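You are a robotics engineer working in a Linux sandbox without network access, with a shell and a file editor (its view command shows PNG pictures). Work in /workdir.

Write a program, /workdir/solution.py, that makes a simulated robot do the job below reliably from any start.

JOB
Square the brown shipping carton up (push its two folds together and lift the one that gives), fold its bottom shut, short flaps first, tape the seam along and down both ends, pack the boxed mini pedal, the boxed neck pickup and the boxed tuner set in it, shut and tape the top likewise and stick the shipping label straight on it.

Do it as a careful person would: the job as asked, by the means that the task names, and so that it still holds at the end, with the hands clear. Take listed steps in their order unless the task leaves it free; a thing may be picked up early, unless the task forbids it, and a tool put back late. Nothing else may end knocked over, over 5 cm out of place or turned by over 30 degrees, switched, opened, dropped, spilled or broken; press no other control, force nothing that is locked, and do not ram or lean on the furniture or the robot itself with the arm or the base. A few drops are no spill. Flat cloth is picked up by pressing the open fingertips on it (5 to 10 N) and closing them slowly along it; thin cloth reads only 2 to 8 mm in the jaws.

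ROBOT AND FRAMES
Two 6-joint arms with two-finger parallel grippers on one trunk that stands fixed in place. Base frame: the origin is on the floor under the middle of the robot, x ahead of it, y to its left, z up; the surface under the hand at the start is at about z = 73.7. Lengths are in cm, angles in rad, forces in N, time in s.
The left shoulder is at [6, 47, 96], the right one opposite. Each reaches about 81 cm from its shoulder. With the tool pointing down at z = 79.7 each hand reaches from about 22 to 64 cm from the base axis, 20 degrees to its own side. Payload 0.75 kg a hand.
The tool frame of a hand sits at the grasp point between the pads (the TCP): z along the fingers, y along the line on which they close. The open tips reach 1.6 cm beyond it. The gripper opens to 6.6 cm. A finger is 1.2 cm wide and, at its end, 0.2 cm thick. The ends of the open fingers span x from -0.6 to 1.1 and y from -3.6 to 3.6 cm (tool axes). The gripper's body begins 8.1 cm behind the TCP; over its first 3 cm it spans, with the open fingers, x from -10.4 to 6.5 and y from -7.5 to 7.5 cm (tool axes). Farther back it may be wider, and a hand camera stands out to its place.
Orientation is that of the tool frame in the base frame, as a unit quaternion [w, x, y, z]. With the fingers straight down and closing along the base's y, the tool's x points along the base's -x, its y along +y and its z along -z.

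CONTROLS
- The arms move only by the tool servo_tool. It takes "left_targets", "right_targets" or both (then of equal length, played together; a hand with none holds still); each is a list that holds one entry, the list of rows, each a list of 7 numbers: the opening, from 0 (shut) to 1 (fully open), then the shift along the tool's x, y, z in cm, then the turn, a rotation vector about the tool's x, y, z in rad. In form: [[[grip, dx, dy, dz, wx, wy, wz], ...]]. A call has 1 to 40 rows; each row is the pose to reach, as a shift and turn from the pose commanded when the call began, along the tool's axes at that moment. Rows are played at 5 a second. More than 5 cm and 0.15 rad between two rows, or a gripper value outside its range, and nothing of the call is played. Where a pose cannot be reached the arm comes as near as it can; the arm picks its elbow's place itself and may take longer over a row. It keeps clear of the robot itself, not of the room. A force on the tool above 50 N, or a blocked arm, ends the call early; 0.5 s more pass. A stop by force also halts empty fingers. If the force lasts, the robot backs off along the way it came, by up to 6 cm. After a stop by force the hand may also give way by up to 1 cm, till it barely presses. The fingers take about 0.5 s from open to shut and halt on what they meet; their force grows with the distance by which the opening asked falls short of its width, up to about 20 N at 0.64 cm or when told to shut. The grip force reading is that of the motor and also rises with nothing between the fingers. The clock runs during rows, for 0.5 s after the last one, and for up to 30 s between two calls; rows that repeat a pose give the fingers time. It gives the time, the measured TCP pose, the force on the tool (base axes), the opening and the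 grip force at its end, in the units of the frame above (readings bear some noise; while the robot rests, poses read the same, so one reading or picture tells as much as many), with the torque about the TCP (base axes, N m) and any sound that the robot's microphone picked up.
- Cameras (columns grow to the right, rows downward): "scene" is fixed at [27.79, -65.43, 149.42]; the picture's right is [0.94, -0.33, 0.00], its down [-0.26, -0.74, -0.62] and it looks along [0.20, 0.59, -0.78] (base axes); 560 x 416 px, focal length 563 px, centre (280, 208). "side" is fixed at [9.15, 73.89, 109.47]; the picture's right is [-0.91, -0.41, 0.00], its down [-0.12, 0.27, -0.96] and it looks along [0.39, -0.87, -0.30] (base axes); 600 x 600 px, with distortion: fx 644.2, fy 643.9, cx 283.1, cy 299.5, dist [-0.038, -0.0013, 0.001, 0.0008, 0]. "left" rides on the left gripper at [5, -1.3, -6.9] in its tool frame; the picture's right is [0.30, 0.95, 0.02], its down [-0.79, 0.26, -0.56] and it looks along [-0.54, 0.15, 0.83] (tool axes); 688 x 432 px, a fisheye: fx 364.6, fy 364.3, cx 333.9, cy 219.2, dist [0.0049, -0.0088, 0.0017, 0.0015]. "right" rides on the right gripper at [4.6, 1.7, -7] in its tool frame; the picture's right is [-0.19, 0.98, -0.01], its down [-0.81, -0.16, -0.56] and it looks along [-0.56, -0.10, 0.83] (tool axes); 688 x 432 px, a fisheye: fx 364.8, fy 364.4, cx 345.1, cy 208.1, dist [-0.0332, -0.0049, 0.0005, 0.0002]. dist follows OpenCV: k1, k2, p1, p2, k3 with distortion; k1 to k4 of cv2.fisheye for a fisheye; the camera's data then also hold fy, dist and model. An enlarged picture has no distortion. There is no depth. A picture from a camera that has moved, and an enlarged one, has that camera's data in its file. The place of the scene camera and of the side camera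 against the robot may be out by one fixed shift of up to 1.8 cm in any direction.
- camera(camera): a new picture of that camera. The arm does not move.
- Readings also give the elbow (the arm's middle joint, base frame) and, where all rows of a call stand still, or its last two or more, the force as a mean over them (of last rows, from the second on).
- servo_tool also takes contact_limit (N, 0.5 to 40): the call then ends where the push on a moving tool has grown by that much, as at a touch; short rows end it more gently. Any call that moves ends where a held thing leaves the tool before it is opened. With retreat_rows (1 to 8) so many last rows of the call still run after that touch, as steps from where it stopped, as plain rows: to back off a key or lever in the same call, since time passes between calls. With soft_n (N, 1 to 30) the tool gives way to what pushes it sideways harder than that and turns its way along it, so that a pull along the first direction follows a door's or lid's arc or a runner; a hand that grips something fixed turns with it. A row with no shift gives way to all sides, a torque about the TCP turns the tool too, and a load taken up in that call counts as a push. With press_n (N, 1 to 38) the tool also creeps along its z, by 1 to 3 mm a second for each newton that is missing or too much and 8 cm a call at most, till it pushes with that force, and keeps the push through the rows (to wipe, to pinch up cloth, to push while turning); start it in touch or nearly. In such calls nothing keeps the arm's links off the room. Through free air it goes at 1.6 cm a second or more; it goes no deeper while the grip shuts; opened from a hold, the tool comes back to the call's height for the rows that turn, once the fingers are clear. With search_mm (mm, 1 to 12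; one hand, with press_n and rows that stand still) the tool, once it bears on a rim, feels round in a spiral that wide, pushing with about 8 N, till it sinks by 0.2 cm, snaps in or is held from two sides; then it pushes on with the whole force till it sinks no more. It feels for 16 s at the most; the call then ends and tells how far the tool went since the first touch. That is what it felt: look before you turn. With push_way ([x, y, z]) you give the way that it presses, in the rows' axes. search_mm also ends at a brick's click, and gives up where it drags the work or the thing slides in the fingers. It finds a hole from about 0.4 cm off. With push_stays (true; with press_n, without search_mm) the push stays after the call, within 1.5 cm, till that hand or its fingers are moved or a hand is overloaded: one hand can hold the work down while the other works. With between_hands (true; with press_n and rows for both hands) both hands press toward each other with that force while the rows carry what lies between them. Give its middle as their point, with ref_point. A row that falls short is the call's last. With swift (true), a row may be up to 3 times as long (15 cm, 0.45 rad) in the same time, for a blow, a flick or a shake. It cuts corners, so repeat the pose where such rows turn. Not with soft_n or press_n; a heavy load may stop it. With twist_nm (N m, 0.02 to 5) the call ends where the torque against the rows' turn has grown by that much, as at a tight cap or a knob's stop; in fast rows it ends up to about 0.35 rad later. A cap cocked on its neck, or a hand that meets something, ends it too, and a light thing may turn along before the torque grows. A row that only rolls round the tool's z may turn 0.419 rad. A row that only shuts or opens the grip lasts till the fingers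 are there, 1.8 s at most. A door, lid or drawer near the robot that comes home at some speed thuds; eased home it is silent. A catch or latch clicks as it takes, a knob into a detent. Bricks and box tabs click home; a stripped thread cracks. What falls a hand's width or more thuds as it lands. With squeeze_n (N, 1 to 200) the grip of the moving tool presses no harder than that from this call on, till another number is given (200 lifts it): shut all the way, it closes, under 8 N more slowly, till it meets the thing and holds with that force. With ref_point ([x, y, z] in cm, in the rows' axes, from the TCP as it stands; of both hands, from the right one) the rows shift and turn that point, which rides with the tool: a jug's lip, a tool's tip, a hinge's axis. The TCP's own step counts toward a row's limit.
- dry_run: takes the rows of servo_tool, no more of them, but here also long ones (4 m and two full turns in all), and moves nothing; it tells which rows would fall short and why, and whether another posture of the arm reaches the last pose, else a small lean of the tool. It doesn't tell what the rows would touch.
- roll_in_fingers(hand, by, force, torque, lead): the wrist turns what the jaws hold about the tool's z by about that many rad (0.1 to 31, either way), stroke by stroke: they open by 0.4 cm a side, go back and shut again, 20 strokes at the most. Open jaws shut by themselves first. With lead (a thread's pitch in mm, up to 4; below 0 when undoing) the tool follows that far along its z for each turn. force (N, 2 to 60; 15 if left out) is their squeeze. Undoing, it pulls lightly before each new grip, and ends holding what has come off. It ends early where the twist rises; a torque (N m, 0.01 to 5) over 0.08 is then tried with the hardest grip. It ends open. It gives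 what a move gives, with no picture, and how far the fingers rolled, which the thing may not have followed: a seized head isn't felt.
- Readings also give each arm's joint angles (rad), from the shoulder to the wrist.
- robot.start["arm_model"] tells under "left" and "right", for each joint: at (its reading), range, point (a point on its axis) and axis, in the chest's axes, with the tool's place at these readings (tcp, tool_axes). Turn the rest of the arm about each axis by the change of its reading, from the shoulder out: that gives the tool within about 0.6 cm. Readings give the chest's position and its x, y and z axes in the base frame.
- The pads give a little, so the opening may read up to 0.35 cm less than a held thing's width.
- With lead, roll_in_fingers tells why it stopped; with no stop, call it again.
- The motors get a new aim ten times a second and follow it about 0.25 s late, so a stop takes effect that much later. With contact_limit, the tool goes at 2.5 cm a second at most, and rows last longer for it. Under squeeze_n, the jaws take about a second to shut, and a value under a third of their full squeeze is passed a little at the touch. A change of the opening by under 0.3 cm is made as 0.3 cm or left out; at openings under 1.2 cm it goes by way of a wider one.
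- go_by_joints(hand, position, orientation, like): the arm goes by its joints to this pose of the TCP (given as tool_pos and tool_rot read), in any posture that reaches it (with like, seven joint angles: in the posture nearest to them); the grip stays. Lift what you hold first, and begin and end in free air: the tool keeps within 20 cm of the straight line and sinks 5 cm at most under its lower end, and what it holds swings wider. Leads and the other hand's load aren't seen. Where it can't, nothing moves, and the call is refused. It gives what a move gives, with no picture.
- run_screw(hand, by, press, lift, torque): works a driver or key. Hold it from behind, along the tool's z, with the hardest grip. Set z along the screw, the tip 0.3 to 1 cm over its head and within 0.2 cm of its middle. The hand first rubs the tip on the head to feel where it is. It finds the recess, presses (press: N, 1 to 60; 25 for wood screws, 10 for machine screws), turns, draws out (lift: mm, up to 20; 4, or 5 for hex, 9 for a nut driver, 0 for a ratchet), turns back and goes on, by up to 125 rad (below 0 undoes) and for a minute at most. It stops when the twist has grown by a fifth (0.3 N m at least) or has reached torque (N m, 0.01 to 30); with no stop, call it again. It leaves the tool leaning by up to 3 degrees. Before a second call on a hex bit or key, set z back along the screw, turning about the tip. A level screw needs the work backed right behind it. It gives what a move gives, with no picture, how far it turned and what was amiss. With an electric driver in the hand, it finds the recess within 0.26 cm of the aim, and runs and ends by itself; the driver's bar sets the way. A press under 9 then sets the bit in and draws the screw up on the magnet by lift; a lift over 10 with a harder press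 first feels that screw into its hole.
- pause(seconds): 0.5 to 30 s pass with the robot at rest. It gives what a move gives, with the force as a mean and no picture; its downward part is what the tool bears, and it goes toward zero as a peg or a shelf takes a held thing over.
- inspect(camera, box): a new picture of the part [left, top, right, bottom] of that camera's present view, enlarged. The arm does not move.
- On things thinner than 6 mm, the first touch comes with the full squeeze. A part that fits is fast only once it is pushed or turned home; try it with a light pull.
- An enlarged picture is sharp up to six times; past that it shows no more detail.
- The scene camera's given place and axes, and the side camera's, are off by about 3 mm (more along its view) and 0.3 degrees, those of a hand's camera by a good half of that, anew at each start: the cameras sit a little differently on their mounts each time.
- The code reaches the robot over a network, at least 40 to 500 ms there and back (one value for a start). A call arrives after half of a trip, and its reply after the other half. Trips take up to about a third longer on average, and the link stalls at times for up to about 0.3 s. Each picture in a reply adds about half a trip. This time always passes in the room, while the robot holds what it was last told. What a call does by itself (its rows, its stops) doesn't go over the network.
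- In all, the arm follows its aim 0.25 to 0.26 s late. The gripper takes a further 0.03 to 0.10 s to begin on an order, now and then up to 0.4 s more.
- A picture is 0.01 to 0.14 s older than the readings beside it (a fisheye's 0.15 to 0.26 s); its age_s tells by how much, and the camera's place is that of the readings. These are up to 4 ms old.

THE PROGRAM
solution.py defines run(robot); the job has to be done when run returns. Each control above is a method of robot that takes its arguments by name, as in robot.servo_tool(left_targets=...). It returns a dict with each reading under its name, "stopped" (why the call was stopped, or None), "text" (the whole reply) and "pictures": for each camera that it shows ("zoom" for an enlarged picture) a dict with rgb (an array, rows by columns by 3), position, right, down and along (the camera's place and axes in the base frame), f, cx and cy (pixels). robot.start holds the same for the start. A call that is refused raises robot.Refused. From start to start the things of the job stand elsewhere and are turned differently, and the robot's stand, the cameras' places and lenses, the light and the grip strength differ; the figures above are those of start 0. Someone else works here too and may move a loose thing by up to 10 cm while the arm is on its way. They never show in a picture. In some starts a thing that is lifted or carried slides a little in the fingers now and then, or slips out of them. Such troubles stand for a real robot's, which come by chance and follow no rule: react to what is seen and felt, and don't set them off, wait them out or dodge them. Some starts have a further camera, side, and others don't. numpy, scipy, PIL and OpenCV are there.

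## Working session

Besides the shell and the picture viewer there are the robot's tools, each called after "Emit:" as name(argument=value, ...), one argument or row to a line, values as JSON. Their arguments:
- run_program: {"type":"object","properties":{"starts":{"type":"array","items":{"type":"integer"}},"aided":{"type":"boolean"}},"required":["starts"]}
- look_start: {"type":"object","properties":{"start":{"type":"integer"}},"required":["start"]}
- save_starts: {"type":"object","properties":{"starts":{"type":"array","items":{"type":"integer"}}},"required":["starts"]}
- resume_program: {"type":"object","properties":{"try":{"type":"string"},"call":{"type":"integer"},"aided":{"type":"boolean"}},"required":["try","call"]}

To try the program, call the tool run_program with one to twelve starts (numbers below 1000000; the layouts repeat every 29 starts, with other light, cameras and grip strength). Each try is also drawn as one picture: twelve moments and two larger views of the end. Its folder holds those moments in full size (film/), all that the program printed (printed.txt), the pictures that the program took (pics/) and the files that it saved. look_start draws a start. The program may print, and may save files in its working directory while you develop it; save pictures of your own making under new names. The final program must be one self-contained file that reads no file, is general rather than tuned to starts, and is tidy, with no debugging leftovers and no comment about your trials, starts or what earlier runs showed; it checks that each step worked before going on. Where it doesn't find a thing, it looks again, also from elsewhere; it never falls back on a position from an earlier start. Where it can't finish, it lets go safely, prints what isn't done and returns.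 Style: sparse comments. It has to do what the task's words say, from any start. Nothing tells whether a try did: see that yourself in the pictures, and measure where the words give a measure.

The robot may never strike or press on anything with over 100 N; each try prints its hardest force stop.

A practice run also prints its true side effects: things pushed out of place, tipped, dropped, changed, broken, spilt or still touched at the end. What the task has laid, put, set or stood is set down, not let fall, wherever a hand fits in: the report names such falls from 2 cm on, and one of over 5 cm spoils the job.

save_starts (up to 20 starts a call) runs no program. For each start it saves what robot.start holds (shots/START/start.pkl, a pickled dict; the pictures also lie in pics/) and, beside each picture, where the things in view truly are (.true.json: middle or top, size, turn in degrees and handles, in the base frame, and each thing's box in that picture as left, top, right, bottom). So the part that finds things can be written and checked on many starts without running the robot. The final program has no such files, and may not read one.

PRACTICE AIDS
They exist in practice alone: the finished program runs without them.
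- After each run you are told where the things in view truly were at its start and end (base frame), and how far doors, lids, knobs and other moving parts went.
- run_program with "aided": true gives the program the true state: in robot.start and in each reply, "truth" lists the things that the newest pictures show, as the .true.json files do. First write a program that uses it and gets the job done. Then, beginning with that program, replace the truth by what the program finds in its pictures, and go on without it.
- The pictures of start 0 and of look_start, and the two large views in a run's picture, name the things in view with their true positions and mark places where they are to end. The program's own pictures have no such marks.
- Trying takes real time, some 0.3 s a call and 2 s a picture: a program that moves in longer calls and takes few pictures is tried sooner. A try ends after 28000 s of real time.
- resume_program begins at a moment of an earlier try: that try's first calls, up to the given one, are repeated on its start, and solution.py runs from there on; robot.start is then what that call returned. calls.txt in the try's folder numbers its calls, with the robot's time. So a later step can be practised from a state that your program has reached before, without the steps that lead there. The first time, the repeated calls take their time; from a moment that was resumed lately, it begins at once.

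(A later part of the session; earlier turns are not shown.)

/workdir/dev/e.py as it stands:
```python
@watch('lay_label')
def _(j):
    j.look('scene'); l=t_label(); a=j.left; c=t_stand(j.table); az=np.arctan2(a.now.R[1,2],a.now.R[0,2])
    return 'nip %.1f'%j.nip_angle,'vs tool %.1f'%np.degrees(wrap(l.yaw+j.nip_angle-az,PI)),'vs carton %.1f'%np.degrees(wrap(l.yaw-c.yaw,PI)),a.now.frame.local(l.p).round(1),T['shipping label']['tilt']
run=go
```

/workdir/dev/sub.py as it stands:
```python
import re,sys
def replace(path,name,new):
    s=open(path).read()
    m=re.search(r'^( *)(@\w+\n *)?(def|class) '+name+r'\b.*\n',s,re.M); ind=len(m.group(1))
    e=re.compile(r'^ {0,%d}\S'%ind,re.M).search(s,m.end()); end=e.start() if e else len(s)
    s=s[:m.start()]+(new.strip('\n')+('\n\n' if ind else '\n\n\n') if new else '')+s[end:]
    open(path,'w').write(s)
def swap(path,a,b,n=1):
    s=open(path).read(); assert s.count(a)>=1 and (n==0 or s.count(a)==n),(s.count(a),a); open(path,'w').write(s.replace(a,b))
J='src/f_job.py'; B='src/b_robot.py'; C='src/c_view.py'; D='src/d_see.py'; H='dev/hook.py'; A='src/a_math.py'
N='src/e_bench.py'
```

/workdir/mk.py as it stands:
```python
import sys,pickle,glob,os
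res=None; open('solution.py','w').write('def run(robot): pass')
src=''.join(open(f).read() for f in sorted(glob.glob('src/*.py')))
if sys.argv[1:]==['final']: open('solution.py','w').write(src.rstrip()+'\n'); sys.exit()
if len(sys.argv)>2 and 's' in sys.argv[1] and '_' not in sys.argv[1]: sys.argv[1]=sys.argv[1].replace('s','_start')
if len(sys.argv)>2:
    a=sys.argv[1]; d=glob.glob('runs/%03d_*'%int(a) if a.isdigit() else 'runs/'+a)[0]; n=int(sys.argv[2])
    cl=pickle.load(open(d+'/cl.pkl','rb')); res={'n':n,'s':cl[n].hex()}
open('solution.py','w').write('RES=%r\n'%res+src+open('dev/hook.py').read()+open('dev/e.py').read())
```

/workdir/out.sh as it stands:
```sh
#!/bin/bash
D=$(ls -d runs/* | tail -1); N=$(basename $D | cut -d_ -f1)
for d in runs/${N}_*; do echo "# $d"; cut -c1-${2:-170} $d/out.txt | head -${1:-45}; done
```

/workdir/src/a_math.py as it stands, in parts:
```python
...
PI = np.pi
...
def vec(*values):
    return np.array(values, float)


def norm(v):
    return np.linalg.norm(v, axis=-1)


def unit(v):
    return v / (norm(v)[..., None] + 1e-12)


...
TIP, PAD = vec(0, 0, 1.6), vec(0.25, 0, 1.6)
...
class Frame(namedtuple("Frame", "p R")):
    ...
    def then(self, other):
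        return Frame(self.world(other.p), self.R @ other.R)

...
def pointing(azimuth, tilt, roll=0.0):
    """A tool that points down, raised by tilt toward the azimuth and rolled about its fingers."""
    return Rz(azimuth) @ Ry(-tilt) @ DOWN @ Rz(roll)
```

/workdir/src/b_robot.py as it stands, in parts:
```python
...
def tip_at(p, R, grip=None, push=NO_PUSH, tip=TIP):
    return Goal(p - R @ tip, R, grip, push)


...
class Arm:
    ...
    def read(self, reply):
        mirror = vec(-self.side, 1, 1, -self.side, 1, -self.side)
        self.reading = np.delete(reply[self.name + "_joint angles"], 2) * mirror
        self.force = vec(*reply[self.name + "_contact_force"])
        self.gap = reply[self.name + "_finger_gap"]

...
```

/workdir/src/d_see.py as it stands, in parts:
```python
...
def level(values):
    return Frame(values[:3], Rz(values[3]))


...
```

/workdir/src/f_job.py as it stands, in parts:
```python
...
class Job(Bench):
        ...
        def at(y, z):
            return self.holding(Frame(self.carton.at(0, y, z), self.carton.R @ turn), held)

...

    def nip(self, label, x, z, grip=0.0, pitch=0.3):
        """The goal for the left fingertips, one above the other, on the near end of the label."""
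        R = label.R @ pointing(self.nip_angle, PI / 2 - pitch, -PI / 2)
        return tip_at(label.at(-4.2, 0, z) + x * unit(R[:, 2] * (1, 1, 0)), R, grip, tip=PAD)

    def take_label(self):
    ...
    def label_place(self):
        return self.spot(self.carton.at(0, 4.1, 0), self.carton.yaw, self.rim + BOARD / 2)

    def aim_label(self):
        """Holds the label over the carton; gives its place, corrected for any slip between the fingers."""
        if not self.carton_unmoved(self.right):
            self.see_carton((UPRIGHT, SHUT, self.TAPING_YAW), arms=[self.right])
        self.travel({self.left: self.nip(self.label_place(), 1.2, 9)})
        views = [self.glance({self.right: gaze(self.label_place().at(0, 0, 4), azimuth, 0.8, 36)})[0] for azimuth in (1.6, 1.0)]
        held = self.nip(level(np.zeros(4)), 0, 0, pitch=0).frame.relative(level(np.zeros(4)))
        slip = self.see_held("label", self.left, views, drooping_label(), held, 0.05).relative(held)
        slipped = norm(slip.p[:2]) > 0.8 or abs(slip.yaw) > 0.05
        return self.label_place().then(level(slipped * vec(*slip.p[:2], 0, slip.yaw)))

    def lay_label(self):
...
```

```bash
cd /workdir && ./out.sh 40 110
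```

```text
# runs/120_start6
 w lay_label 501 nip 0.0 vs tool 30.1 vs carton 23.5 [-4.4  0.3 19.3] 0
 see label 503 [0.47] [ 0.1 -0.3 -0.3] 0.4
 w lay_label 504 nip -0.3 vs tool 12.5 vs carton 23.5 [-4.2  0.2 20.3] 0
 w lay_label 507 nip -0.3 vs tool -0.3 vs carton 23.5 [-1.6  1.5 10.3] 0
 confirm [0.4] [-0.   0.1  0. ] -0.2
 w lay_label 510 nip -0.3 vs tool -0.4 vs carton 23.5 [-1.4 -1.3  5.3] 0
 w lay_label 512 nip -0.3 vs tool -0.5 vs carton 23.5 [-1.5 -1.4  5.1] 0
 w lay_label 514 nip -0.3 vs tool -1.4 vs carton 22.5 [-1.4  1.1  5.3] 32
 w lay_label 516 nip -0.3 vs tool -1.5 vs carton 22.5 [-1.3  1.1  5.3] 32
 see unmoved True 0.29 0.25
 w lay_label 519 nip -0.3 vs tool -2.3 vs carton 21.5 [-1.4  0.9  5.2] 30
 w lay_label 521 nip -0.3 vs tool -2.8 vs carton -2.5 [-1.3  1.1  5. ] 32
 w lay_label 523 nip -0.3 vs tool -2.7 vs carton -2.5 [-1.3  1.   5.2] 32
 w lay_label 526 nip -0.3 vs tool -3.7 vs carton -3.5 [-1.4  1.   5.1] 32
 held [0.46] [-0.2  0.  -0.3] [-0.03  0.06  0.  ]
 w lay_label 529 nip -0.3 vs tool -4.9 vs carton -1.5 [-1.4 -1.6  4.9] 8
 w lay_label 531 nip -0.3 vs tool -5.0 vs carton -1.5 [-1.4 -1.6  4.9] 8
 w lay_label 533 nip -0.3 vs tool -5.0 vs carton -1.5 [-1.4 -1.8  4.9] 6
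 w lay_label 535 nip -0.3 vs tool -5.1 vs carton -1.5 [-1.3 -1.   5. ] 0
 w lay_label 537 nip -0.3 vs tool -4.9 vs carton -1.5 [-1.3  0.8 17.1] 0
 w lay_label 539 nip -0.3 vs tool -4.9 vs carton -1.5 [-1.3  1.  17.1] 0
 w lay_label 541 nip -0.3 vs tool -4.9 vs carton -1.5 [-1.3  1.  17.1] 0
 w lay_label 543 nip -0.3 vs tool -4.9 vs carton -1.5 [-1.3  1.  17.1] 0
 see up 552 [0.3] [41.8 -6.3] -0.5 [90. 90. 90. 90.] -2.4 ([90, 90, 90, 90], '[ 0.1 -0.3  0. ] -0.0')
== mark sticking the label on 552 t 1111.8
 labelled [0.59]
label [ 0.13  4.05 10.75] -1.5
```

```bash
cd /workdir && python3 - <<'E'
exec(open('dev/sub.py').read())
replace(J,'nip','''    def nip(self, label, x, z, grip=0.0, pitch=0.3):
        """The goal for the left fingertips, one above the other, on the label's near end and aimed at its middle."""
        R, y = label.R @ pointing(self.nip_angle, PI / 2 - pitch, -PI / 2), min(-4.2 * np.tan(self.nip_angle), 2)
        return tip_at(label.at(-4.2, y, z) + x * unit(R[:, 2] * (1, 1, 0)), R, grip, tip=PAD)
''')
swap(J,'''        slipped = norm(slip.p[:2]) > 0.8 or abs(slip.yaw) > 0.05
        return self.label_place().then(level(slipped * vec(*slip.p[:2], 0, slip.yaw)))
''','''        return self.label_place().then(level(vec(*slip.p[:2], 0, slip.yaw)))
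''')
E
python3 mk.py 107s6 500
```

```text
(no output)
```

Emit:
resume_program(
  try="107_start6",
  call=500,
  aided=true,
)

```text
start 6: the program ran to its end; ended at 1117 s after 53 calls; force stops 0; side effects: none; picture: runs/121_start6/film.png
truly, at the start (base frame, cm): brown shipping carton middle [43.5, -14.8, 73.3], turned -95.0 degrees; boxed mini pedal middle [52.1, 8.9, 75.2], turned -95.0 degrees; brown shipping carton inside top [39.0, -14.5, 81.9], turned -95.0 degrees; boxed neck pickup middle [43.3, 10.1, 74.9], turned -87.0 degrees; boxed tuner set middle [34.6, 19.1, 75.0], turned 65.0 degrees; shipping label middle [62.4, 8.2, 80.6], turned -95.0 degrees; brown shipping carton left bottom flap middle [34.8, -10.6, 74.0], turned to 0.0 degrees (shut 90.0, open 0.0); brown shipping carton front bottom flap middle [34.1, -14.1, 73.3], turned to 0.0 degrees (shut 90.0, open 0.0); brown shipping carton left wall middle [43.8, -11.3, 74.0], turned to 2.0 degrees (shut 90.0, open 0.0); brown shipping carton back bottom flap middle [32.7, -31.0, 74.3], turned to 0.0 degrees (shut 90.0, open 0.0); brown shipping carton back wall middle [42.1, -31.7, 74.3], turned to 178.0 degrees (shut 90.0, open 0.0); brown shipping carton right bottom flap middle [32.8, -34.5, 73.6], turned to -0.0 degrees (shut 90.0, open 0.0); brown shipping carton left top flap middle [52.7, -12.0, 74.0], turned to 0.0 degrees (shut 90.0, open 0.0); brown shipping carton front top flap middle [52.8, -15.6, 73.3], turned to 0.0 degrees (shut 90.0, open 0.0); brown shipping carton right wall middle [41.8, -35.3, 73.6], turned to 2.0 degrees (shut 90.0, open 0.0); brown shipping carton back top flap middle [51.4, -32.5, 74.3], turned to 0.0 degrees (shut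 90.0, open 0.0)
truly, at the end (base frame, cm): brown shipping carton middle [37.8, -13.8, 78.3], turned 151.0 degrees; shipping label middle [43.7, -2.5, 83.6], turned -119.0 degrees; power lead middle [39.3, 28.9, 73.4]; patch lead middle [40.4, 38.8, 73.5]; brown shipping carton front top flap middle [39.9, -10.0, 83.4], turned to 90.2 degrees (shut 90.0, open 0.0); power plug middle [49.6, 29.0, 73.6], turned -91.0 degrees; brown shipping carton left top flap middle [48.5, -9.9, 83.0], turned to 90.0 degrees (shut 90.0, open 0.0); power plug middle [49.0, 26.8, 73.6], turned -94.0 degrees; patch plug middle [52.1, 36.9, 73.8], turned -83.0 degrees; brown shipping carton right top flap middle [34.8, -2.1, 83.0], turned to 90.0 degrees (shut 90.0, open 0.0); red tape gun middle [42.6, -57.3, 76.0], turned 22.0 degrees; brown shipping carton back top flap middle [43.5, -2.0, 83.4], turned to 90.3 degrees (shut 90.0, open 0.0); power plug middle [51.0, 49.8, 73.6], turned -95.0 degrees; brown shipping carton front bottom flap middle [39.9, -10.0, 73.3], turned to 90.0 degrees (shut 90.0, open 0.0); brown shipping carton left wall middle [52.4, -11.8, 78.3], turned to 87.8 degrees (shut 90.0, open 0.0); brown shipping carton right wall middle [31.0, -0.2, 78.3], turned to 87.8 degrees (shut 90.0, open 0.0)
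truly, parts that move: brown shipping carton left bottom flap turns from 90 (shut) to 0 (open) degrees: 0 at the start, 0 to 0 on the way, 0 at the end; brown shipping carton front bottom flap turns from 90 (shut) to 0 (open) degrees: 0 at the start, 0 to 90 on the way, 90 at the end; brown shipping carton left wall turns from 90 (shut) to 0 (open) degrees: 2 at the start, 2 to 87.8 on the way, 87.8 at the end; brown shipping carton back bottom flap turns from 90 (shut) to 0 (open) degrees: 0 at the start, 0 to 90 on the way, 90 at the end; brown shipping carton back wall turns from 90 (shut) to 0 (open) degrees: 178 at the start, 92.2 to 178 on the way, 92.2 at the end; brown shipping carton right bottom flap turns from 90 (shut) to 0 (open) degrees: -0 at the start, -0 to -0 on the way, -0 at the end; brown shipping carton left top flap turns from 90 (shut) to 0 (open) degrees: 0 at the start, 0 to 90 on the way, 90 at the end; brown shipping carton front top flap turns from 90 (shut) to 0 (open) degrees: 0 at the start, 0 to 90.2 on the way, 90.2 at the end
```

```bash
cd /workdir && ./out.sh 40 110 | tail -22
```

```text
 w lay_label 510 nip -0.2 vs tool -0.1 vs carton 23.5 [-0.2 -1.4  5.5] 0
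 w lay_label 512 nip -0.2 vs tool 0.8 vs carton 24.5 [-0.1 -1.5  5.4] 0
 w lay_label 514 nip -0.2 vs tool -0.5 vs carton 23.5 [-0.2  0.9  5.4] 32
 w lay_label 516 nip -0.2 vs tool -0.4 vs carton 23.5 [-0.2  1.   5.5] 33
 see unmoved True 0.29 0.25
 w lay_label 519 nip -0.2 vs tool -1.0 vs carton 22.5 [-0.3  0.8  5.5] 31
 w lay_label 521 nip -0.2 vs tool -0.2 vs carton -0.5 [-0.2  1.1  5.4] 34
 w lay_label 523 nip -0.2 vs tool -0.4 vs carton -0.5 [-0.1  1.   5.4] 33
 w lay_label 526 nip -0.2 vs tool -0.4 vs carton -0.5 [-0.1  1.   5.3] 33
 held [0.49] [-0.2  0.  -0.2] [-0.06  0.    0.01]
 w lay_label 529 nip -0.2 vs tool -0.9 vs carton -0.5 [-0.1 -1.7  5.1] 6
 w lay_label 531 nip -0.2 vs tool -0.9 vs carton -0.5 [-0.2 -1.8  5.2] 6
 w lay_label 533 nip -0.2 vs tool -0.9 vs carton -0.5 [-0.2 -1.7  5.2] 5
 w lay_label 535 nip -0.2 vs tool -1.1 vs carton -0.5 [-0.2 -1.2  5.4] 0
 w lay_label 537 nip -0.2 vs tool -1.0 vs carton -0.5 [-0.2  0.6 17.5] 0
 w lay_label 539 nip -0.2 vs tool -1.1 vs carton -0.5 [-0.1  0.8 17.5] 0
 w lay_label 541 nip -0.2 vs tool -1.1 vs carton -0.5 [-0.1  0.8 17.5] 0
 w lay_label 543 nip -0.2 vs tool -1.1 vs carton -0.5 [-0.1  0.8 17.5] 0
 see up 552 [0.3] [41.8 -6.3] -0.5 [90. 90. 90. 90.] -2.6 ([90, 90, 90, 90], '[ 0.1 -0.3  0. ] 0.1')
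== mark sticking the label on 552 t 1111.2
 labelled [0.61]
label [ 0.13  4.05 10.75] -0.5
```

```bash
cd /workdir && printf 'run=go\n' > dev/e.py && python3 mk.py
```

```text
(no output)
```

Emit:
run_program(
  starts=[0,3,7,8,9,10,11,12,13,14,15,16],
  aided=true,
)

```text
start 0: the program ran to its end; ended at 1133 s after 565 calls; force stops 0; side effects: none; picture: runs/122_start0/film.png
truly, at the start (base frame, cm): brown shipping carton middle [40.6, -9.1, 73.9], turned -88.0 degrees; boxed mini pedal middle [27.8, 24.4, 75.8], turned -79.0 degrees; brown shipping carton inside top [36.1, -9.2, 82.6], turned -88.0 degrees; boxed neck pickup middle [37.1, 18.2, 75.5], turned -86.0 degrees; boxed tuner set middle [45.3, 23.0, 75.6], turned -74.0 degrees; shipping label middle [54.8, 27.2, 81.2], turned -87.0 degrees; brown shipping carton left bottom flap middle [31.5, -5.8, 74.6], turned to 0.0 degrees (shut 90.0, open 0.0); power plug middle [43.6, 30.7, 74.2], turned -105.0 degrees; brown shipping carton left wall middle [40.5, -5.6, 74.6], turned to 2.0 degrees (shut 90.0, open 0.0); brown shipping carton front bottom flap middle [31.2, -9.4, 73.9], turned to 0.0 degrees (shut 90.0, open 0.0); label feeder middle [57.4, 27.3, 77.5], turned -87.0 degrees; power lead middle [35.0, 37.4, 74.0]; brown shipping carton left top flap middle [49.4, -5.3, 74.6], turned to 0.0 degrees (shut 90.0, open 0.0); brown shipping carton front top flap middle [49.9, -8.8, 73.9], turned to 0.0 degrees (shut 90.0, open 0.0); power plug middle [45.9, 42.8, 74.2], turned -71.0 degrees; brown shipping carton back bottom flap middle [31.7, -26.3, 74.9], turned to 0.0 degrees (shut 90.0, open 0.0)
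truly, at the end (base frame, cm): brown shipping carton middle [37.2, -12.7, 78.9], turned 154.0 degrees; boxed mini pedal middle [42.1, -2.2, 76.2], turned 64.0 degrees; brown shipping carton inside top [41.0, -4.9, 74.5], turned 154.0 degrees; boxed neck pickup middle [38.2, -10.0, 76.2], turned -26.0 degrees; boxed tuner set middle [41.8, -2.7, 80.2], turned -115.0 degrees; shipping label middle [42.6, -1.0, 84.2], turned -116.0 degrees; power lead middle [35.0, 37.4, 74.0]; brown shipping carton front top flap middle [39.1, -8.8, 84.0], turned to 90.2 degrees (shut 90.0, open 0.0); power plug middle [43.6, 30.7, 74.2], turned -105.0 degrees; patch lead middle [30.7, 48.3, 74.1]; patch plug middle [40.9, 46.7, 74.4], turned -85.0 degrees; power plug middle [45.9, 42.8, 74.2], turned -71.0 degrees; patch plug middle [40.4, 51.8, 74.4], turned -85.0 degrees; brown shipping carton left top flap middle [47.8, -8.3, 83.6], turned to 90.0 degrees (shut 90.0, open 0.0); brown shipping carton right top flap middle [33.7, -1.1, 83.6], turned to 90.0 degrees (shut 90.0, open 0.0); red tape gun middle [51.1, -45.3, 76.6], turned -22.0 degrees
truly, parts that move: brown shipping carton left bottom flap turns from 90 (shut) to 0 (open) degrees: 0 at the start, 0 to 148.8 on the way, 89.7 at the end; brown shipping carton left wall turns from 90 (shut) to 0 (open) degrees: 2 at the start, 2 to 135 on the way, 87.8 at the end; brown shipping carton front bottom flap turns from 90 (shut) to 0 (open) degrees: 0 at the start, 0 to 90.3 on the way, 90 at the end; brown shipping carton left top flap turns from 90 (shut) to 0 (open) degrees: 0 at the start, 0 to 149.6 on the way, 90 at the end; brown shipping carton front top flap turns from 90 (shut) to 0 (open) degrees: 0 at the start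, -2.6 to 90.3 on the way, 90.2 at the end; brown shipping carton back bottom flap turns from 90 (shut) to 0 (open) degrees: 0 at the start, 0 to 90.3 on the way, 90 at the end; brown shipping carton right bottom flap turns from 90 (shut) to 0 (open) degrees: -0 at the start, -0 to 149.1 on the way, 89.7 at the end; brown shipping carton back wall turns from 90 (shut) to 0 (open) degrees: 178 at the start, 45 to 178 on the way, 92.2 at the end

start 3: the program ran to its end; ended at 1173 s after 520 calls; force stops 0; side effects: none; picture: runs/122_start3/film.png
truly, at the start (base frame, cm): brown shipping carton middle [32.7, -7.9, 74.5], turned -90.0 degrees; boxed mini pedal middle [46.7, 23.7, 76.4], turned 76.0 degrees; brown shipping carton inside top [28.2, -7.9, 83.2], turned -90.0 degrees; boxed neck pickup middle [30.2, 18.5, 76.1], turned -103.0 degrees; boxed tuner set middle [38.3, 25.1, 76.2], turned -98.0 degrees; shipping label middle [59.7, 22.0, 81.8], turned -62.0 degrees; power plug middle [46.8, 33.1, 74.9], turned -111.0 degrees; power lead middle [36.9, 36.9, 74.6]; label feeder middle [62.0, 23.2, 78.1], turned -62.0 degrees; power plug middle [47.1, 40.7, 74.9], turned -71.0 degrees; brown shipping carton left bottom flap middle [23.7, -4.4, 75.2], turned to 0.0 degrees (shut 90.0, open 0.0); brown shipping carton left wall middle [32.7, -4.4, 75.2], turned to 2.0 degrees (shut 90.0, open 0.0); patch plug middle [43.7, 48.7, 75.0], turned -68.0 degrees; brown shipping carton front bottom flap middle [23.3, -7.9, 74.5], turned to 0.0 degrees (shut 90.0, open 0.0); patch lead middle [33.4, 46.7, 74.7]; brown shipping carton left top flap middle [41.7, -4.4, 75.2], turned to 0.0 degrees (shut 90.0, open 0.0)
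truly, at the end (base frame, cm): brown shipping carton middle [38.1, -14.5, 79.5], turned 152.0 degrees; boxed mini pedal middle [43.5, -4.2, 76.8], turned 62.0 degrees; brown shipping carton inside top [42.2, -6.8, 75.1], turned 152.0 degrees; boxed neck pickup middle [39.3, -11.9, 76.8], turned -28.0 degrees; boxed tuner set middle [43.3, -4.8, 80.8], turned 62.0 degrees; shipping label middle [43.8, -3.0, 84.9], turned -119.0 degrees; power lead middle [36.9, 36.9, 74.6]; brown shipping carton front top flap middle [40.2, -10.7, 84.6], turned to 90.2 degrees (shut 90.0, open 0.0); patch lead middle [33.4, 46.7, 74.7]; red tape gun middle [43.8, -47.2, 77.2], turned 60.0 degrees; power plug middle [46.8, 33.1, 74.9], turned -111.0 degrees; power plug middle [47.1, 40.7, 74.9], turned -71.0 degrees; patch plug middle [43.7, 48.7, 75.0], turned -68.0 degrees; brown shipping carton left top flap middle [48.8, -10.5, 84.2], turned to 90.0 degrees (shut 90.0, open 0.0); patch plug middle [42.1, 51.8, 75.0], turned -74.0 degrees; brown shipping carton right top flap middle [35.1, -2.9, 84.2], turned to 90.0 degrees (shut 90.0, open 0.0)
truly, parts that move: brown shipping carton left bottom flap turns from 90 (shut) to 0 (open) degrees: 0 at the start, 0 to 149.5 on the way, 89.7 at the end; brown shipping carton left wall turns from 90 (shut) to 0 (open) degrees: 2 at the start, 2 to 135 on the way, 87.8 at the end; brown shipping carton front bottom flap turns from 90 (shut) to 0 (open) degrees: 0 at the start, -1.3 to 90.3 on the way, 90 at the end; brown shipping carton left top flap turns from 90 (shut) to 0 (open) degrees: 0 at the start, 0 to 149.9 on the way, 90 at the end; brown shipping carton back wall turns from 90 (shut) to 0 (open) degrees: 178 at the start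, 45 to 178 on the way, 92.2 at the end; brown shipping carton back bottom flap turns from 90 (shut) to 0 (open) degrees: 0 at the start, 0 to 90.3 on the way, 90 at the end; brown shipping carton right wall turns from 90 (shut) to 0 (open) degrees: 2 at the start, 2 to 135 on the way, 87.8 at the end; brown shipping carton right bottom flap turns from 90 (shut) to 0 (open) degrees: -0 at the start, -0 to 148.9 on the way, 89.7 at the end

start 7: the program ran to its end; ended at 1185 s after 550 calls; force stops 0; side effects: none; picture: runs/122_start7/film.png
truly, at the start (base frame, cm): brown shipping carton middle [42.2, 1.3, 74.8], turned -84.0 degrees; boxed mini pedal middle [37.8, 21.4, 76.8], turned 126.0 degrees; brown shipping carton inside top [37.8, 0.9, 83.5], turned -84.0 degrees; boxed neck pickup middle [39.3, 31.8, 76.5], turned -31.0 degrees; boxed tuner set middle [27.2, 24.8, 76.6], turned 110.0 degrees; shipping label middle [56.7, 27.4, 82.2], turned -84.0 degrees; brown shipping carton front bottom flap middle [32.9, 0.4, 74.8], turned to 0.0 degrees (shut 90.0, open 0.0); brown shipping carton left bottom flap middle [32.9, 3.9, 75.5], turned to 0.0 degrees (shut 90.0, open 0.0); brown shipping carton back bottom flap middle [34.5, -16.5, 75.8], turned to 0.0 degrees (shut 90.0, open 0.0); brown shipping carton back wall middle [43.8, -15.6, 75.8], turned to 178.0 degrees (shut 90.0, open 0.0); brown shipping carton left wall middle [41.9, 4.8, 75.5], turned to 2.0 degrees (shut 90.0, open 0.0); brown shipping carton right bottom flap middle [35.2, -20.0, 75.1], turned to -0.0 degrees (shut 90.0, open 0.0); brown shipping carton right wall middle [44.2, -19.1, 75.1], turned to 2.0 degrees (shut 90.0, open 0.0); power plug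 middle [43.4, 40.9, 75.2], turned -95.0 degrees; brown shipping carton front top flap middle [51.5, 2.2, 74.8], turned to 0.0 degrees (shut 90.0, open 0.0); brown shipping carton left top flap middle [50.8, 5.7, 75.5], turned to 0.0 degrees (shut 90.0, open 0.0)
truly, at the end (base frame, cm): brown shipping carton middle [37.5, -13.4, 79.9], turned 154.0 degrees; boxed mini pedal middle [42.4, -2.7, 77.1], turned 64.0 degrees; brown shipping carton inside top [41.3, -5.6, 75.4], turned 154.0 degrees; boxed neck pickup middle [38.3, -10.7, 77.2], turned -26.0 degrees; boxed tuner set middle [42.1, -3.3, 81.1], turned -115.0 degrees; shipping label middle [42.7, -1.6, 85.1], turned -117.0 degrees; power lead middle [31.9, 39.9, 74.9]; brown shipping carton front top flap middle [39.4, -9.5, 85.0], turned to 90.2 degrees (shut 90.0, open 0.0); power plug middle [39.4, 43.2, 75.2], turned -96.0 degrees; power plug middle [43.4, 40.9, 75.2], turned -95.0 degrees; red tape gun middle [49.0, -40.4, 77.6], turned 21.0 degrees; patch plug middle [36.9, 52.8, 75.3], turned -74.0 degrees; patch lead middle [25.7, 52.7, 75.0]; brown shipping carton left top flap middle [48.0, -9.0, 84.6], turned to 90.0 degrees (shut 90.0, open 0.0); brown shipping carton right top flap middle [34.0, -1.9, 84.6], turned to 90.0 degrees (shut 90.0, open 0.0); brown shipping carton back top flap middle [42.6, -1.4, 84.9], turned to 90.3 degrees (shut 90.0, open 0.0)
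truly, parts that move: brown shipping carton front bottom flap turns from 90 (shut) to 0 (open) degrees: 0 at the start, -1.7 to 90.3 on the way, 90 at the end; brown shipping carton left bottom flap turns from 90 (shut) to 0 (open) degrees: 0 at the start, 0 to 149.4 on the way, 89.7 at the end; brown shipping carton back bottom flap turns from 90 (shut) to 0 (open) degrees: 0 at the start, 0 to 90.3 on the way, 90 at the end; brown shipping carton back wall turns from 90 (shut) to 0 (open) degrees: 178 at the start, 45 to 178 on the way, 92.2 at the end; brown shipping carton left wall turns from 90 (shut) to 0 (open) degrees: 2 at the start, 2 to 135 on the way, 87.8 at the end; brown shipping carton right bottom flap turns from 90 (shut) to 0 (open) degrees: -0 at the start, -0 to 149 on the way, 89.7 at the end; brown shipping carton right wall turns from 90 (shut) to 0 (open) degrees: 2 at the start, 2 to 135 on the way, 87.8 at the end; brown shipping carton front top flap turns from 90 (shut) to 0 (open) degrees: 0 at the start, -4.9 to 90.3 on the way, 90.2 at the end

start 8: the program ran to its end; ended at 990 s after 501 calls; force stops 0; side effects: none; picture: runs/122_start8/film.png
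truly, at the start (base frame, cm): brown shipping carton middle [47.6, -3.3, 74.4], turned -81.0 degrees; boxed mini pedal middle [52.1, 23.0, 76.3], turned 90.0 degrees; brown shipping carton inside top [43.2, -4.0, 83.1], turned -81.0 degrees; boxed neck pickup middle [34.0, 18.7, 76.0], turned 83.0 degrees; boxed tuner set middle [42.0, 21.9, 76.1], turned -90.0 degrees; shipping label middle [61.6, 31.5, 81.7], turned -68.0 degrees; power plug middle [45.6, 38.4, 74.8], turned -68.0 degrees; power lead middle [39.7, 41.4, 74.5]; brown shipping carton front bottom flap middle [38.3, -4.8, 74.4], turned to 0.0 degrees (shut 90.0, open 0.0); brown shipping carton left bottom flap middle [38.1, -1.2, 75.1], turned to 0.0 degrees (shut 90.0, open 0.0); label feeder middle [64.0, 32.5, 78.0], turned -68.0 degrees; power plug middle [52.2, 48.1, 74.8], turned -67.0 degrees; brown shipping carton back bottom flap middle [41.0, -21.5, 75.4], turned to 0.0 degrees (shut 90.0, open 0.0); patch plug middle [43.2, 53.8, 74.9], turned -100.0 degrees; brown shipping carton left wall middle [47.0, 0.2, 75.1], turned to 2.0 degrees (shut 90.0, open 0.0); brown shipping carton right bottom flap middle [41.9, -25.0, 74.7], turned to -0.0 degrees (shut 90.0, open 0.0)
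truly, at the end (base frame, cm): brown shipping carton middle [37.4, -13.4, 79.4], turned 156.0 degrees; boxed mini pedal middle [41.9, -2.7, 76.7], turned 66.0 degrees; brown shipping carton inside top [41.0, -5.5, 75.0], turned 156.0 degrees; boxed neck pickup middle [38.4, -10.8, 76.7], turned 156.0 degrees; boxed tuner set middle [41.5, -3.4, 80.7], turned 66.0 degrees; shipping label middle [42.3, -2.0, 84.7], turned -114.0 degrees; brown shipping carton front top flap middle [39.2, -9.5, 84.5], turned to 90.2 degrees (shut 90.0, open 0.0); power lead middle [39.7, 41.4, 74.5]; power plug middle [45.6, 38.4, 74.8], turned -68.0 degrees; brown shipping carton left top flap middle [47.8, -8.8, 84.1], turned to 90.0 degrees (shut 90.0, open 0.0); brown shipping carton right top flap middle [33.6, -2.0, 84.1], turned to 90.0 degrees (shut 90.0, open 0.0); patch plug middle [43.2, 53.8, 74.9], turned -100.0 degrees; patch lead middle [33.0, 57.3, 74.6]; red tape gun middle [55.6, -42.3, 77.1], turned -2.0 degrees; brown shipping carton back top flap middle [42.2, -1.3, 84.5], turned to 90.3 degrees (shut 90.0, open 0.0); power plug middle [52.2, 48.1, 74.8], turned -67.0 degrees
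truly, parts that move: brown shipping carton front bottom flap turns from 90 (shut) to 0 (open) degrees: 0 at the start, -0.5 to 90.3 on the way, 90 at the end; brown shipping carton left bottom flap turns from 90 (shut) to 0 (open) degrees: 0 at the start, 0 to 149.4 on the way, 89.7 at the end; brown shipping carton back bottom flap turns from 90 (shut) to 0 (open) degrees: 0 at the start, 0 to 90.3 on the way, 90 at the end; brown shipping carton left wall turns from 90 (shut) to 0 (open) degrees: 2 at the start, 2 to 135 on the way, 87.8 at the end; brown shipping carton right bottom flap turns from 90 (shut) to 0 (open) degrees: -0 at the start, -0 to 148.8 on the way, 89.7 at the end; brown shipping carton back wall turns from 90 (shut) to 0 (open) degrees: 178 at the start, 45 to 178 on the way, 92.2 at the end; brown shipping carton right wall turns from 90 (shut) to 0 (open) degrees: 2 at the start, 2 to 135 on the way, 87.8 at the end; brown shipping carton back top flap turns from 90 (shut) to 0 (open) degrees: 0 at the start, -0.1 to 90.3 on the way, 90.3 at the end

start 9: the program did not end by itself; ended at 35 s after 27 calls; force stops 0; side effects: none; picture: runs/122_start9/film.png
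truly, at the start (base frame, cm): brown shipping carton middle [43.3, -12.0, 74.6], turned -93.0 degrees; boxed mini pedal middle [49.6, 19.8, 76.5], turned -105.0 degrees; brown shipping carton inside top [38.9, -11.8, 83.3], turned -93.0 degrees; boxed neck pickup middle [33.3, 21.6, 76.2], turned 2.0 degrees; boxed tuner set middle [33.4, 6.3, 76.3], turned -88.0 degrees; shipping label middle [61.5, 11.6, 81.9], turned -93.0 degrees; brown shipping carton left bottom flap middle [34.5, -8.1, 75.3], turned to 0.0 degrees (shut 90.0, open 0.0); brown shipping carton front bottom flap middle [33.9, -11.6, 74.6], turned to 0.0 degrees (shut 90.0, open 0.0); brown shipping carton left wall middle [43.5, -8.5, 75.3], turned to 2.0 degrees (shut 90.0, open 0.0); brown shipping carton back bottom flap middle [33.1, -28.6, 75.6], turned to 0.0 degrees (shut 90.0, open 0.0); brown shipping carton left top flap middle [52.5, -9.0, 75.3], turned to 0.0 degrees (shut 90.0, open 0.0); brown shipping carton back wall middle [42.5, -29.0, 75.6], turned to 178.0 degrees (shut 90.0, open 0.0); brown shipping carton front top flap middle [52.7, -12.5, 74.6], turned to 0.0 degrees (shut 90.0, open 0.0); brown shipping carton right bottom flap middle [33.3, -32.1, 74.9], turned to -0.0 degrees (shut 90.0, open 0.0); brown shipping carton right wall middle [42.3, -32.5, 74.9], turned to 2.0 degrees (shut 90.0, open 0.0); patch lead middle [42.8, 55.9, 74.8]
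truly, at the end (base frame, cm): brown shipping carton middle [43.3, -12.0, 74.6], turned -93.0 degrees; boxed mini pedal middle [49.6, 19.8, 76.5], turned -105.0 degrees; brown shipping carton inside top [38.9, -11.8, 83.3], turned -93.0 degrees; boxed neck pickup middle [33.3, 21.6, 76.2], turned 2.0 degrees; boxed tuner set middle [33.4, 6.3, 76.3], turned -88.0 degrees; shipping label middle [61.5, 11.6, 81.9], turned -93.0 degrees; brown shipping carton left wall middle [43.5, -8.5, 75.3], turned to 2.0 degrees (shut 90.0, open 0.0); brown shipping carton left bottom flap middle [34.5, -8.1, 75.3], turned to 0.0 degrees (shut 90.0, open 0.0); brown shipping carton front bottom flap middle [33.9, -11.6, 74.6], turned to 0.0 degrees (shut 90.0, open 0.0); brown shipping carton left top flap middle [52.5, -9.0, 75.3], turned to 0.0 degrees (shut 90.0, open 0.0); brown shipping carton front top flap middle [52.7, -12.5, 74.6], turned to 0.0 degrees (shut 90.0, open 0.0); brown shipping carton back wall middle [42.5, -29.0, 75.6], turned to 178.0 degrees (shut 90.0, open 0.0); brown shipping carton back bottom flap middle [33.1, -28.6, 75.6], turned to 0.0 degrees (shut 90.0, open 0.0); brown shipping carton back top flap middle [51.9, -29.5, 75.6], turned to 0.0 degrees (shut 90.0, open 0.0); brown shipping carton right wall middle [42.3, -32.5, 74.9], turned to 2.0 degrees (shut 90.0, open 0.0); label feeder middle [64.1, 11.5, 78.2], turned -93.0 degrees
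truly, parts that move: brown shipping carton left bottom flap turns from 90 (shut) to 0 (open) degrees: 0 at the start, 0 to 0 on the way, 0 at the end; brown shipping carton front bottom flap turns from 90 (shut) to 0 (open) degrees: 0 at the start, 0 to 0 on the way, 0 at the end; brown shipping carton left wall turns from 90 (shut) to 0 (open) degrees: 2 at the start, 2 to 2 on the way, 2 at the end; brown shipping carton back bottom flap turns from 90 (shut) to 0 (open) degrees: 0 at the start, 0 to 0 on the way, 0 at the end; brown shipping carton left top flap turns from 90 (shut) to 0 (open) degrees: 0 at the start, 0 to 0 on the way, 0 at the end; brown shipping carton back wall turns from 90 (shut) to 0 (open) degrees: 178 at the start, 178 to 178 on the way, 178 at the end; brown shipping carton front top flap turns from 90 (shut) to 0 (open) degrees: 0 at the start, 0 to 0 on the way, 0 at the end; brown shipping carton right bottom flap turns from 90 (shut) to 0 (open) degrees: -0 at the start, -0 to -0 on the way, -0 at the end

start 10: the program ran to its end; ended at 1231 s after 579 calls; force stops 0; side effects: none; picture: runs/122_start10/film.png
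truly, at the start (base frame, cm): brown shipping carton middle [46.4, -7.3, 74.9], turned -100.0 degrees; boxed mini pedal middle [39.8, 25.4, 76.8], turned -89.0 degrees; brown shipping carton inside top [42.0, -6.5, 83.6], turned -100.0 degrees; boxed neck pickup middle [41.9, 10.1, 76.5], turned -179.0 degrees; boxed tuner set middle [28.4, 6.4, 76.6], turned -16.0 degrees; shipping label middle [55.7, 15.3, 82.3], turned -115.0 degrees; brown shipping carton left bottom flap middle [38.2, -2.2, 75.6], turned to 0.0 degrees (shut 90.0, open 0.0); brown shipping carton front bottom flap middle [37.2, -5.6, 74.9], turned to 0.0 degrees (shut 90.0, open 0.0); brown shipping carton left wall middle [47.0, -3.8, 75.6], turned to 2.0 degrees (shut 90.0, open 0.0); brown shipping carton back bottom flap middle [34.1, -22.3, 75.9], turned to 0.0 degrees (shut 90.0, open 0.0); label feeder middle [58.1, 14.2, 78.5], turned -115.0 degrees; brown shipping carton right bottom flap middle [33.8, -25.8, 75.2], turned to -0.0 degrees (shut 90.0, open 0.0); power lead middle [32.9, 38.6, 75.0]; power plug middle [44.0, 37.7, 75.3], turned -90.0 degrees; brown shipping carton back wall middle [43.3, -24.0, 75.9], turned to 178.0 degrees (shut 90.0, open 0.0); power plug middle [41.2, 40.6, 75.3], turned -121.0 degrees
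truly, at the end (base frame, cm): brown shipping carton middle [37.6, -13.9, 80.0], turned 153.0 degrees; boxed mini pedal middle [42.8, -3.4, 77.2], turned 63.0 degrees; brown shipping carton inside top [41.6, -6.2, 75.5], turned 153.0 degrees; boxed neck pickup middle [38.8, -11.3, 77.3], turned 153.0 degrees; boxed tuner set middle [42.5, -4.2, 81.2], turned 63.0 degrees; shipping label middle [43.3, -2.6, 85.3], turned -118.0 degrees; power lead middle [32.9, 38.6, 75.0]; red tape gun middle [37.0, -43.2, 77.6], turned -45.0 degrees; brown shipping carton front top flap middle [39.6, -10.0, 85.0], turned to 90.2 degrees (shut 90.0, open 0.0); power plug middle [41.2, 40.6, 75.3], turned -121.0 degrees; patch lead middle [34.6, 46.6, 75.1]; power plug middle [44.0, 37.7, 75.3], turned -90.0 degrees; patch plug middle [44.9, 47.2, 75.4], turned -66.0 degrees; brown shipping carton left top flap middle [48.3, -9.8, 84.7], turned to 90.0 degrees (shut 90.0, open 0.0); patch plug middle [43.2, 52.8, 75.4], turned -71.0 degrees; brown shipping carton right top flap middle [34.4, -2.3, 84.7], turned to 90.0 degrees (shut 90.0, open 0.0)
truly, parts that move: brown shipping carton left bottom flap turns from 90 (shut) to 0 (open) degrees: 0 at the start, 0 to 149.6 on the way, 89.7 at the end; brown shipping carton front bottom flap turns from 90 (shut) to 0 (open) degrees: 0 at the start, -1.7 to 90.3 on the way, 90 at the end; brown shipping carton left wall turns from 90 (shut) to 0 (open) degrees: 2 at the start, 2 to 135 on the way, 87.8 at the end; brown shipping carton back bottom flap turns from 90 (shut) to 0 (open) degrees: 0 at the start, 0 to 90.3 on the way, 90 at the end; brown shipping carton right bottom flap turns from 90 (shut) to 0 (open) degrees: -0 at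 the start, -0 to 149.6 on the way, 89.7 at the end; brown shipping carton back wall turns from 90 (shut) to 0 (open) degrees: 178 at the start, 45 to 178 on the way, 92.2 at the end; brown shipping carton right wall turns from 90 (shut) to 0 (open) degrees: 2 at the start, 2 to 135 on the way, 87.8 at the end; brown shipping carton back top flap turns from 90 (shut) to 0 (open) degrees: 0 at the start, -1.2 to 90.3 on the way, 90.3 at the end

start 11: the program ran to its end; ended at 1257 s after 605 calls; force stops 0; side effects: boxed neck pickup was let fall 2 cm into its place; picture: runs/122_start11/film.png
truly, at the start (base frame, cm): brown shipping carton middle [41.4, -8.7, 74.6], turned -92.0 degrees; boxed mini pedal middle [30.5, 17.5, 76.5], turned -99.0 degrees; brown shipping carton inside top [36.9, -8.5, 83.2], turned -92.0 degrees; boxed neck pickup middle [47.7, 18.0, 76.2], turned -104.0 degrees; boxed tuner set middle [39.5, 16.5, 76.3], turned -99.0 degrees; shipping label middle [59.2, 15.2, 81.9], turned -92.0 degrees; brown shipping carton left bottom flap middle [32.5, -4.8, 75.2], turned to 0.0 degrees (shut 90.0, open 0.0); brown shipping carton front bottom flap middle [32.0, -8.3, 74.6], turned to 0.0 degrees (shut 90.0, open 0.0); brown shipping carton left wall middle [41.5, -5.2, 75.2], turned to 2.0 degrees (shut 90.0, open 0.0); brown shipping carton back bottom flap middle [31.4, -25.3, 75.5], turned to 0.0 degrees (shut 90.0, open 0.0); brown shipping carton back wall middle [40.8, -25.6, 75.5], turned to 178.0 degrees (shut 90.0, open 0.0); brown shipping carton right bottom flap middle [31.6, -28.8, 74.9], turned to -0.0 degrees (shut 90.0, open 0.0); brown shipping carton left top flap middle [50.5, -5.5, 75.2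], turned to 0.0 degrees (shut 90.0, open 0.0); brown shipping carton front top flap middle [50.7, -9.0, 74.6], turned to 0.0 degrees (shut 90.0, open 0.0); brown shipping carton right wall middle [40.6, -29.2, 74.9], turned to 2.0 degrees (shut 90.0, open 0.0); power lead middle [35.0, 36.0, 74.6]
truly, at the end (base frame, cm): brown shipping carton middle [29.0, -3.5, 79.6], turned 92.0 degrees; boxed mini pedal middle [40.7, -2.8, 76.8], turned -178.0 degrees; brown shipping carton inside top [37.6, -3.3, 75.2], turned 92.0 degrees; boxed neck pickup middle [31.8, -1.2, 76.8], turned -89.0 degrees; boxed tuner set middle [40.0, -3.0, 80.8], turned 2.0 degrees; shipping label middle [59.2, 15.2, 81.9], turned -92.0 degrees; brown shipping carton right top flap middle [37.6, 5.0, 85.1], turned to 78.9 degrees (shut 90.0, open 0.0); brown shipping carton left top flap middle [37.7, -10.8, 84.5], turned to 87.2 degrees (shut 90.0, open 0.0); brown shipping carton front top flap middle [28.9, -3.5, 89.0], turned to -1.1 degrees (shut 90.0, open 0.0); brown shipping carton right wall middle [37.3, 9.2, 79.6], turned to 87.8 degrees (shut 90.0, open 0.0); brown shipping carton left wall middle [38.0, -15.1, 79.6], turned to 87.8 degrees (shut 90.0, open 0.0); power lead middle [35.0, 36.0, 74.6]; patch lead middle [34.0, 39.8, 75.0]; brown shipping carton back top flap middle [46.3, -2.4, 89.0], turned to 0.5 degrees (shut 90.0, open 0.0); power plug middle [45.0, 33.1, 74.9], turned -92.0 degrees; red tape gun middle [43.9, -50.7, 77.3], turned 59.0 degrees
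truly, parts that move: brown shipping carton left bottom flap turns from 90 (shut) to 0 (open) degrees: 0 at the start, 0 to 149.1 on the way, 89.7 at the end; brown shipping carton front bottom flap turns from 90 (shut) to 0 (open) degrees: 0 at the start, -1 to 90.3 on the way, 90 at the end; brown shipping carton left wall turns from 90 (shut) to 0 (open) degrees: 2 at the start, 2 to 135 on the way, 87.8 at the end; brown shipping carton back bottom flap turns from 90 (shut) to 0 (open) degrees: 0 at the start, 0 to 90.3 on the way, 90 at the end; brown shipping carton back wall turns from 90 (shut) to 0 (open) degrees: 178 at the start, 45 to 178 on the way, 92.2 at the end; brown shipping carton right bottom flap turns from 90 (shut) to 0 (open) degrees: -0 at the start, -0 to 148.4 on the way, 89.7 at the end; brown shipping carton left top flap turns from 90 (shut) to 0 (open) degrees: 0 at the start, 0 to 143.2 on the way, 87.2 at the end; brown shipping carton front top flap turns from 90 (shut) to 0 (open) degrees: 0 at the start, -3.2 to 2.4 on the way, -1.1 at the end

start 12: the program ran to its end; ended at 1046 s after 521 calls; force stops 0; side effects: none; picture: runs/122_start12/film.png
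truly, at the start (base frame, cm): brown shipping carton middle [48.5, -3.3, 74.3], turned -96.0 degrees; boxed mini pedal middle [38.9, 28.7, 76.3], turned 55.0 degrees; brown shipping carton inside top [44.1, -2.8, 83.0], turned -96.0 degrees; boxed neck pickup middle [33.6, 14.9, 76.0], turned 15.0 degrees; boxed tuner set middle [55.0, 18.5, 76.1], turned -62.0 degrees; shipping label middle [68.0, 16.0, 81.7], turned -67.0 degrees; brown shipping carton front bottom flap middle [39.2, -2.3, 74.3], turned to 0.0 degrees (shut 90.0, open 0.0); brown shipping carton left bottom flap middle [40.0, 1.2, 75.0], turned to 0.0 degrees (shut 90.0, open 0.0); power plug middle [49.8, 34.2, 74.7], turned -125.0 degrees; brown shipping carton back bottom flap middle [37.4, -19.2, 75.3], turned to 0.0 degrees (shut 90.0, open 0.0); brown shipping carton left wall middle [48.9, 0.2, 75.0], turned to 2.0 degrees (shut 90.0, open 0.0); brown shipping carton right bottom flap middle [37.4, -22.7, 74.6], turned to -0.0 degrees (shut 90.0, open 0.0); brown shipping carton back wall middle [46.8, -20.2, 75.3], turned to 178.0 degrees (shut 90.0, open 0.0); power lead middle [42.0, 42.9, 74.4]; brown shipping carton left top flap middle [57.9, -0.7, 75.0], turned to 0.0 degrees (shut 90.0, open 0.0); brown shipping carton front top flap middle [57.9, -4.3, 74.3], turned to 0.0 degrees (shut 90.0, open 0.0)
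truly, at the end (base frame, cm): brown shipping carton middle [37.6, -14.0, 79.4], turned 151.0 degrees; boxed mini pedal middle [42.9, -3.7, 76.6], turned -120.0 degrees; brown shipping carton inside top [41.8, -6.4, 74.9], turned 151.0 degrees; boxed neck pickup middle [38.9, -11.5, 76.7], turned -29.0 degrees; boxed tuner set middle [42.6, -4.5, 80.6], turned 60.0 degrees; shipping label middle [43.6, -2.7, 84.7], turned -122.0 degrees; red tape gun middle [38.9, -38.0, 77.1], turned -10.0 degrees; brown shipping carton front top flap middle [39.7, -10.2, 84.5], turned to 90.2 degrees (shut 90.0, open 0.0); power lead middle [42.0, 42.9, 74.4]; power plug middle [49.8, 34.2, 74.7], turned -125.0 degrees; brown shipping carton left top flap middle [48.3, -10.1, 84.1], turned to 90.0 degrees (shut 90.0, open 0.0); patch plug middle [45.3, 49.1, 74.8], turned -145.0 degrees; brown shipping carton right top flap middle [34.7, -2.3, 84.1], turned to 90.0 degrees (shut 90.0, open 0.0); brown shipping carton back top flap middle [43.3, -2.3, 84.5], turned to 90.3 degrees (shut 90.0, open 0.0); brown shipping carton front bottom flap middle [39.7, -10.2, 74.3], turned to 90.0 degrees (shut 90.0, open 0.0); power plug middle [53.0, 46.8, 74.7], turned -84.0 degrees
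truly, parts that move: brown shipping carton front bottom flap turns from 90 (shut) to 0 (open) degrees: 0 at the start, -0.3 to 90.3 on the way, 90 at the end; brown shipping carton left bottom flap turns from 90 (shut) to 0 (open) degrees: 0 at the start, 0 to 149.5 on the way, 89.7 at the end; brown shipping carton back bottom flap turns from 90 (shut) to 0 (open) degrees: 0 at the start, 0 to 90.3 on the way, 90 at the end; brown shipping carton left wall turns from 90 (shut) to 0 (open) degrees: 2 at the start, 2 to 135 on the way, 87.9 at the end; brown shipping carton right bottom flap turns from 90 (shut) to 0 (open) degrees: -0 at the start, -0 to 148.9 on the way, 89.7 at the end; brown shipping carton back wall turns from 90 (shut) to 0 (open) degrees: 178 at the start, 45 to 178 on the way, 92.1 at the end; brown shipping carton left top flap turns from 90 (shut) to 0 (open) degrees: 0 at the start, 0 to 150.4 on the way, 90 at the end; brown shipping carton front top flap turns from 90 (shut) to 0 (open) degrees: 0 at the start, -1.8 to 90.3 on the way, 90.2 at the end

start 13: the program ran to its end; ended at 1204 s after 572 calls; force stops 0; side effects: none; picture: runs/122_start13/film.png
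truly, at the start (base frame, cm): boxed mini pedal middle [39.4, 9.1, 77.0], turned -75.0 degrees; brown shipping carton inside top [40.2, -10.8, 83.8], turned -96.0 degrees; boxed neck pickup middle [54.0, 15.7, 76.7], turned -101.0 degrees; boxed tuner set middle [46.0, 20.5, 76.8], turned -104.0 degrees; shipping label middle [67.2, 19.6, 82.5], turned -118.0 degrees; brown shipping carton front bottom flap middle [35.3, -10.3, 75.1], turned to 0.0 degrees (shut 90.0, open 0.0); brown shipping carton left bottom flap middle [36.0, -6.8, 75.8], turned to 0.0 degrees (shut 90.0, open 0.0); brown shipping carton back bottom flap middle [33.5, -27.1, 76.1], turned to 0.0 degrees (shut 90.0, open 0.0); brown shipping carton left wall middle [45.0, -7.8, 75.8], turned to 2.0 degrees (shut 90.0, open 0.0); brown shipping carton back wall middle [42.8, -28.1, 76.1], turned to 178.0 degrees (shut 90.0, open 0.0); brown shipping carton right bottom flap middle [33.5, -30.7, 75.4], turned to -0.0 degrees (shut 90.0, open 0.0); brown shipping carton right wall middle [42.4, -31.7, 75.4], turned to 2.0 degrees (shut 90.0, open 0.0); brown shipping carton left top flap middle [53.9, -8.7, 75.8], turned to 0.0 degrees (shut 90.0, open 0.0); brown shipping carton front top flap middle [53.9, -12.3, 75.1], turned to 0.0 degrees (shut 90.0, open 0.0); brown shipping carton back top flap middle [52.1, -29.1, 76.1], turned to 0.0 degrees (shut 90.0, open 0.0); brown shipping carton right top flap middle [51.3, -32.6, 75.4], turned to -0.0 degrees (shut 90.0, open 0.0)
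truly, at the end (base frame, cm): brown shipping carton middle [38.1, -14.6, 80.2], turned 153.0 degrees; boxed mini pedal middle [43.3, -4.0, 77.4], turned 63.0 degrees; brown shipping carton inside top [42.1, -6.8, 75.7], turned 153.0 degrees; boxed neck pickup middle [39.4, -12.1, 77.4], turned -27.0 degrees; boxed tuner set middle [42.9, -4.8, 81.4], turned 64.0 degrees; shipping label middle [43.7, -3.0, 85.4], turned -119.0 degrees; brown shipping carton front top flap middle [40.1, -10.7, 85.2], turned to 90.2 degrees (shut 90.0, open 0.0); power lead middle [41.5, 37.6, 75.2]; power plug middle [50.1, 33.5, 75.5], turned -95.0 degrees; patch lead middle [45.9, 46.8, 75.3]; brown shipping carton left top flap middle [48.7, -10.4, 84.9], turned to 90.0 degrees (shut 90.0, open 0.0); brown shipping carton right top flap middle [34.8, -3.0, 84.9], turned to 90.0 degrees (shut 90.0, open 0.0); power plug middle [52.5, 36.9, 75.5], turned -108.0 degrees; red tape gun middle [52.2, -51.1, 77.8], turned 71.0 degrees; patch plug middle [54.5, 39.4, 75.6], turned -116.0 degrees; brown shipping carton back top flap middle [43.5, -2.7, 85.2], turned to 90.3 degrees (shut 90.0, open 0.0)
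truly, parts that move: brown shipping carton front bottom flap turns from 90 (shut) to 0 (open) degrees: 0 at the start, -1.1 to 90.3 on the way, 90 at the end; brown shipping carton left bottom flap turns from 90 (shut) to 0 (open) degrees: 0 at the start, 0 to 149.2 on the way, 89.7 at the end; brown shipping carton back bottom flap turns from 90 (shut) to 0 (open) degrees: 0 at the start, 0 to 90.3 on the way, 90 at the end; brown shipping carton left wall turns from 90 (shut) to 0 (open) degrees: 2 at the start, 2 to 135 on the way, 87.8 at the end; brown shipping carton back wall turns from 90 (shut) to 0 (open) degrees: 178 at the start, 45 to 178 on the way, 92.2 at the end; brown shipping carton right bottom flap turns from 90 (shut) to 0 (open) degrees: -0 at the start, -0 to 148.4 on the way, 89.7 at the end; brown shipping carton right wall turns from 90 (shut) to 0 (open) degrees: 2 at the start, 2 to 135 on the way, 87.8 at the end; brown shipping carton left top flap turns from 90 (shut) to 0 (open) degrees: 0 at the start, 0 to 148.3 on the way, 90 at the end

start 14: the program ran to its end; ended at 1305 s after 561 calls; force stops 1, the hardest at 50 N; side effects: none; picture: runs/122_start14/film.png
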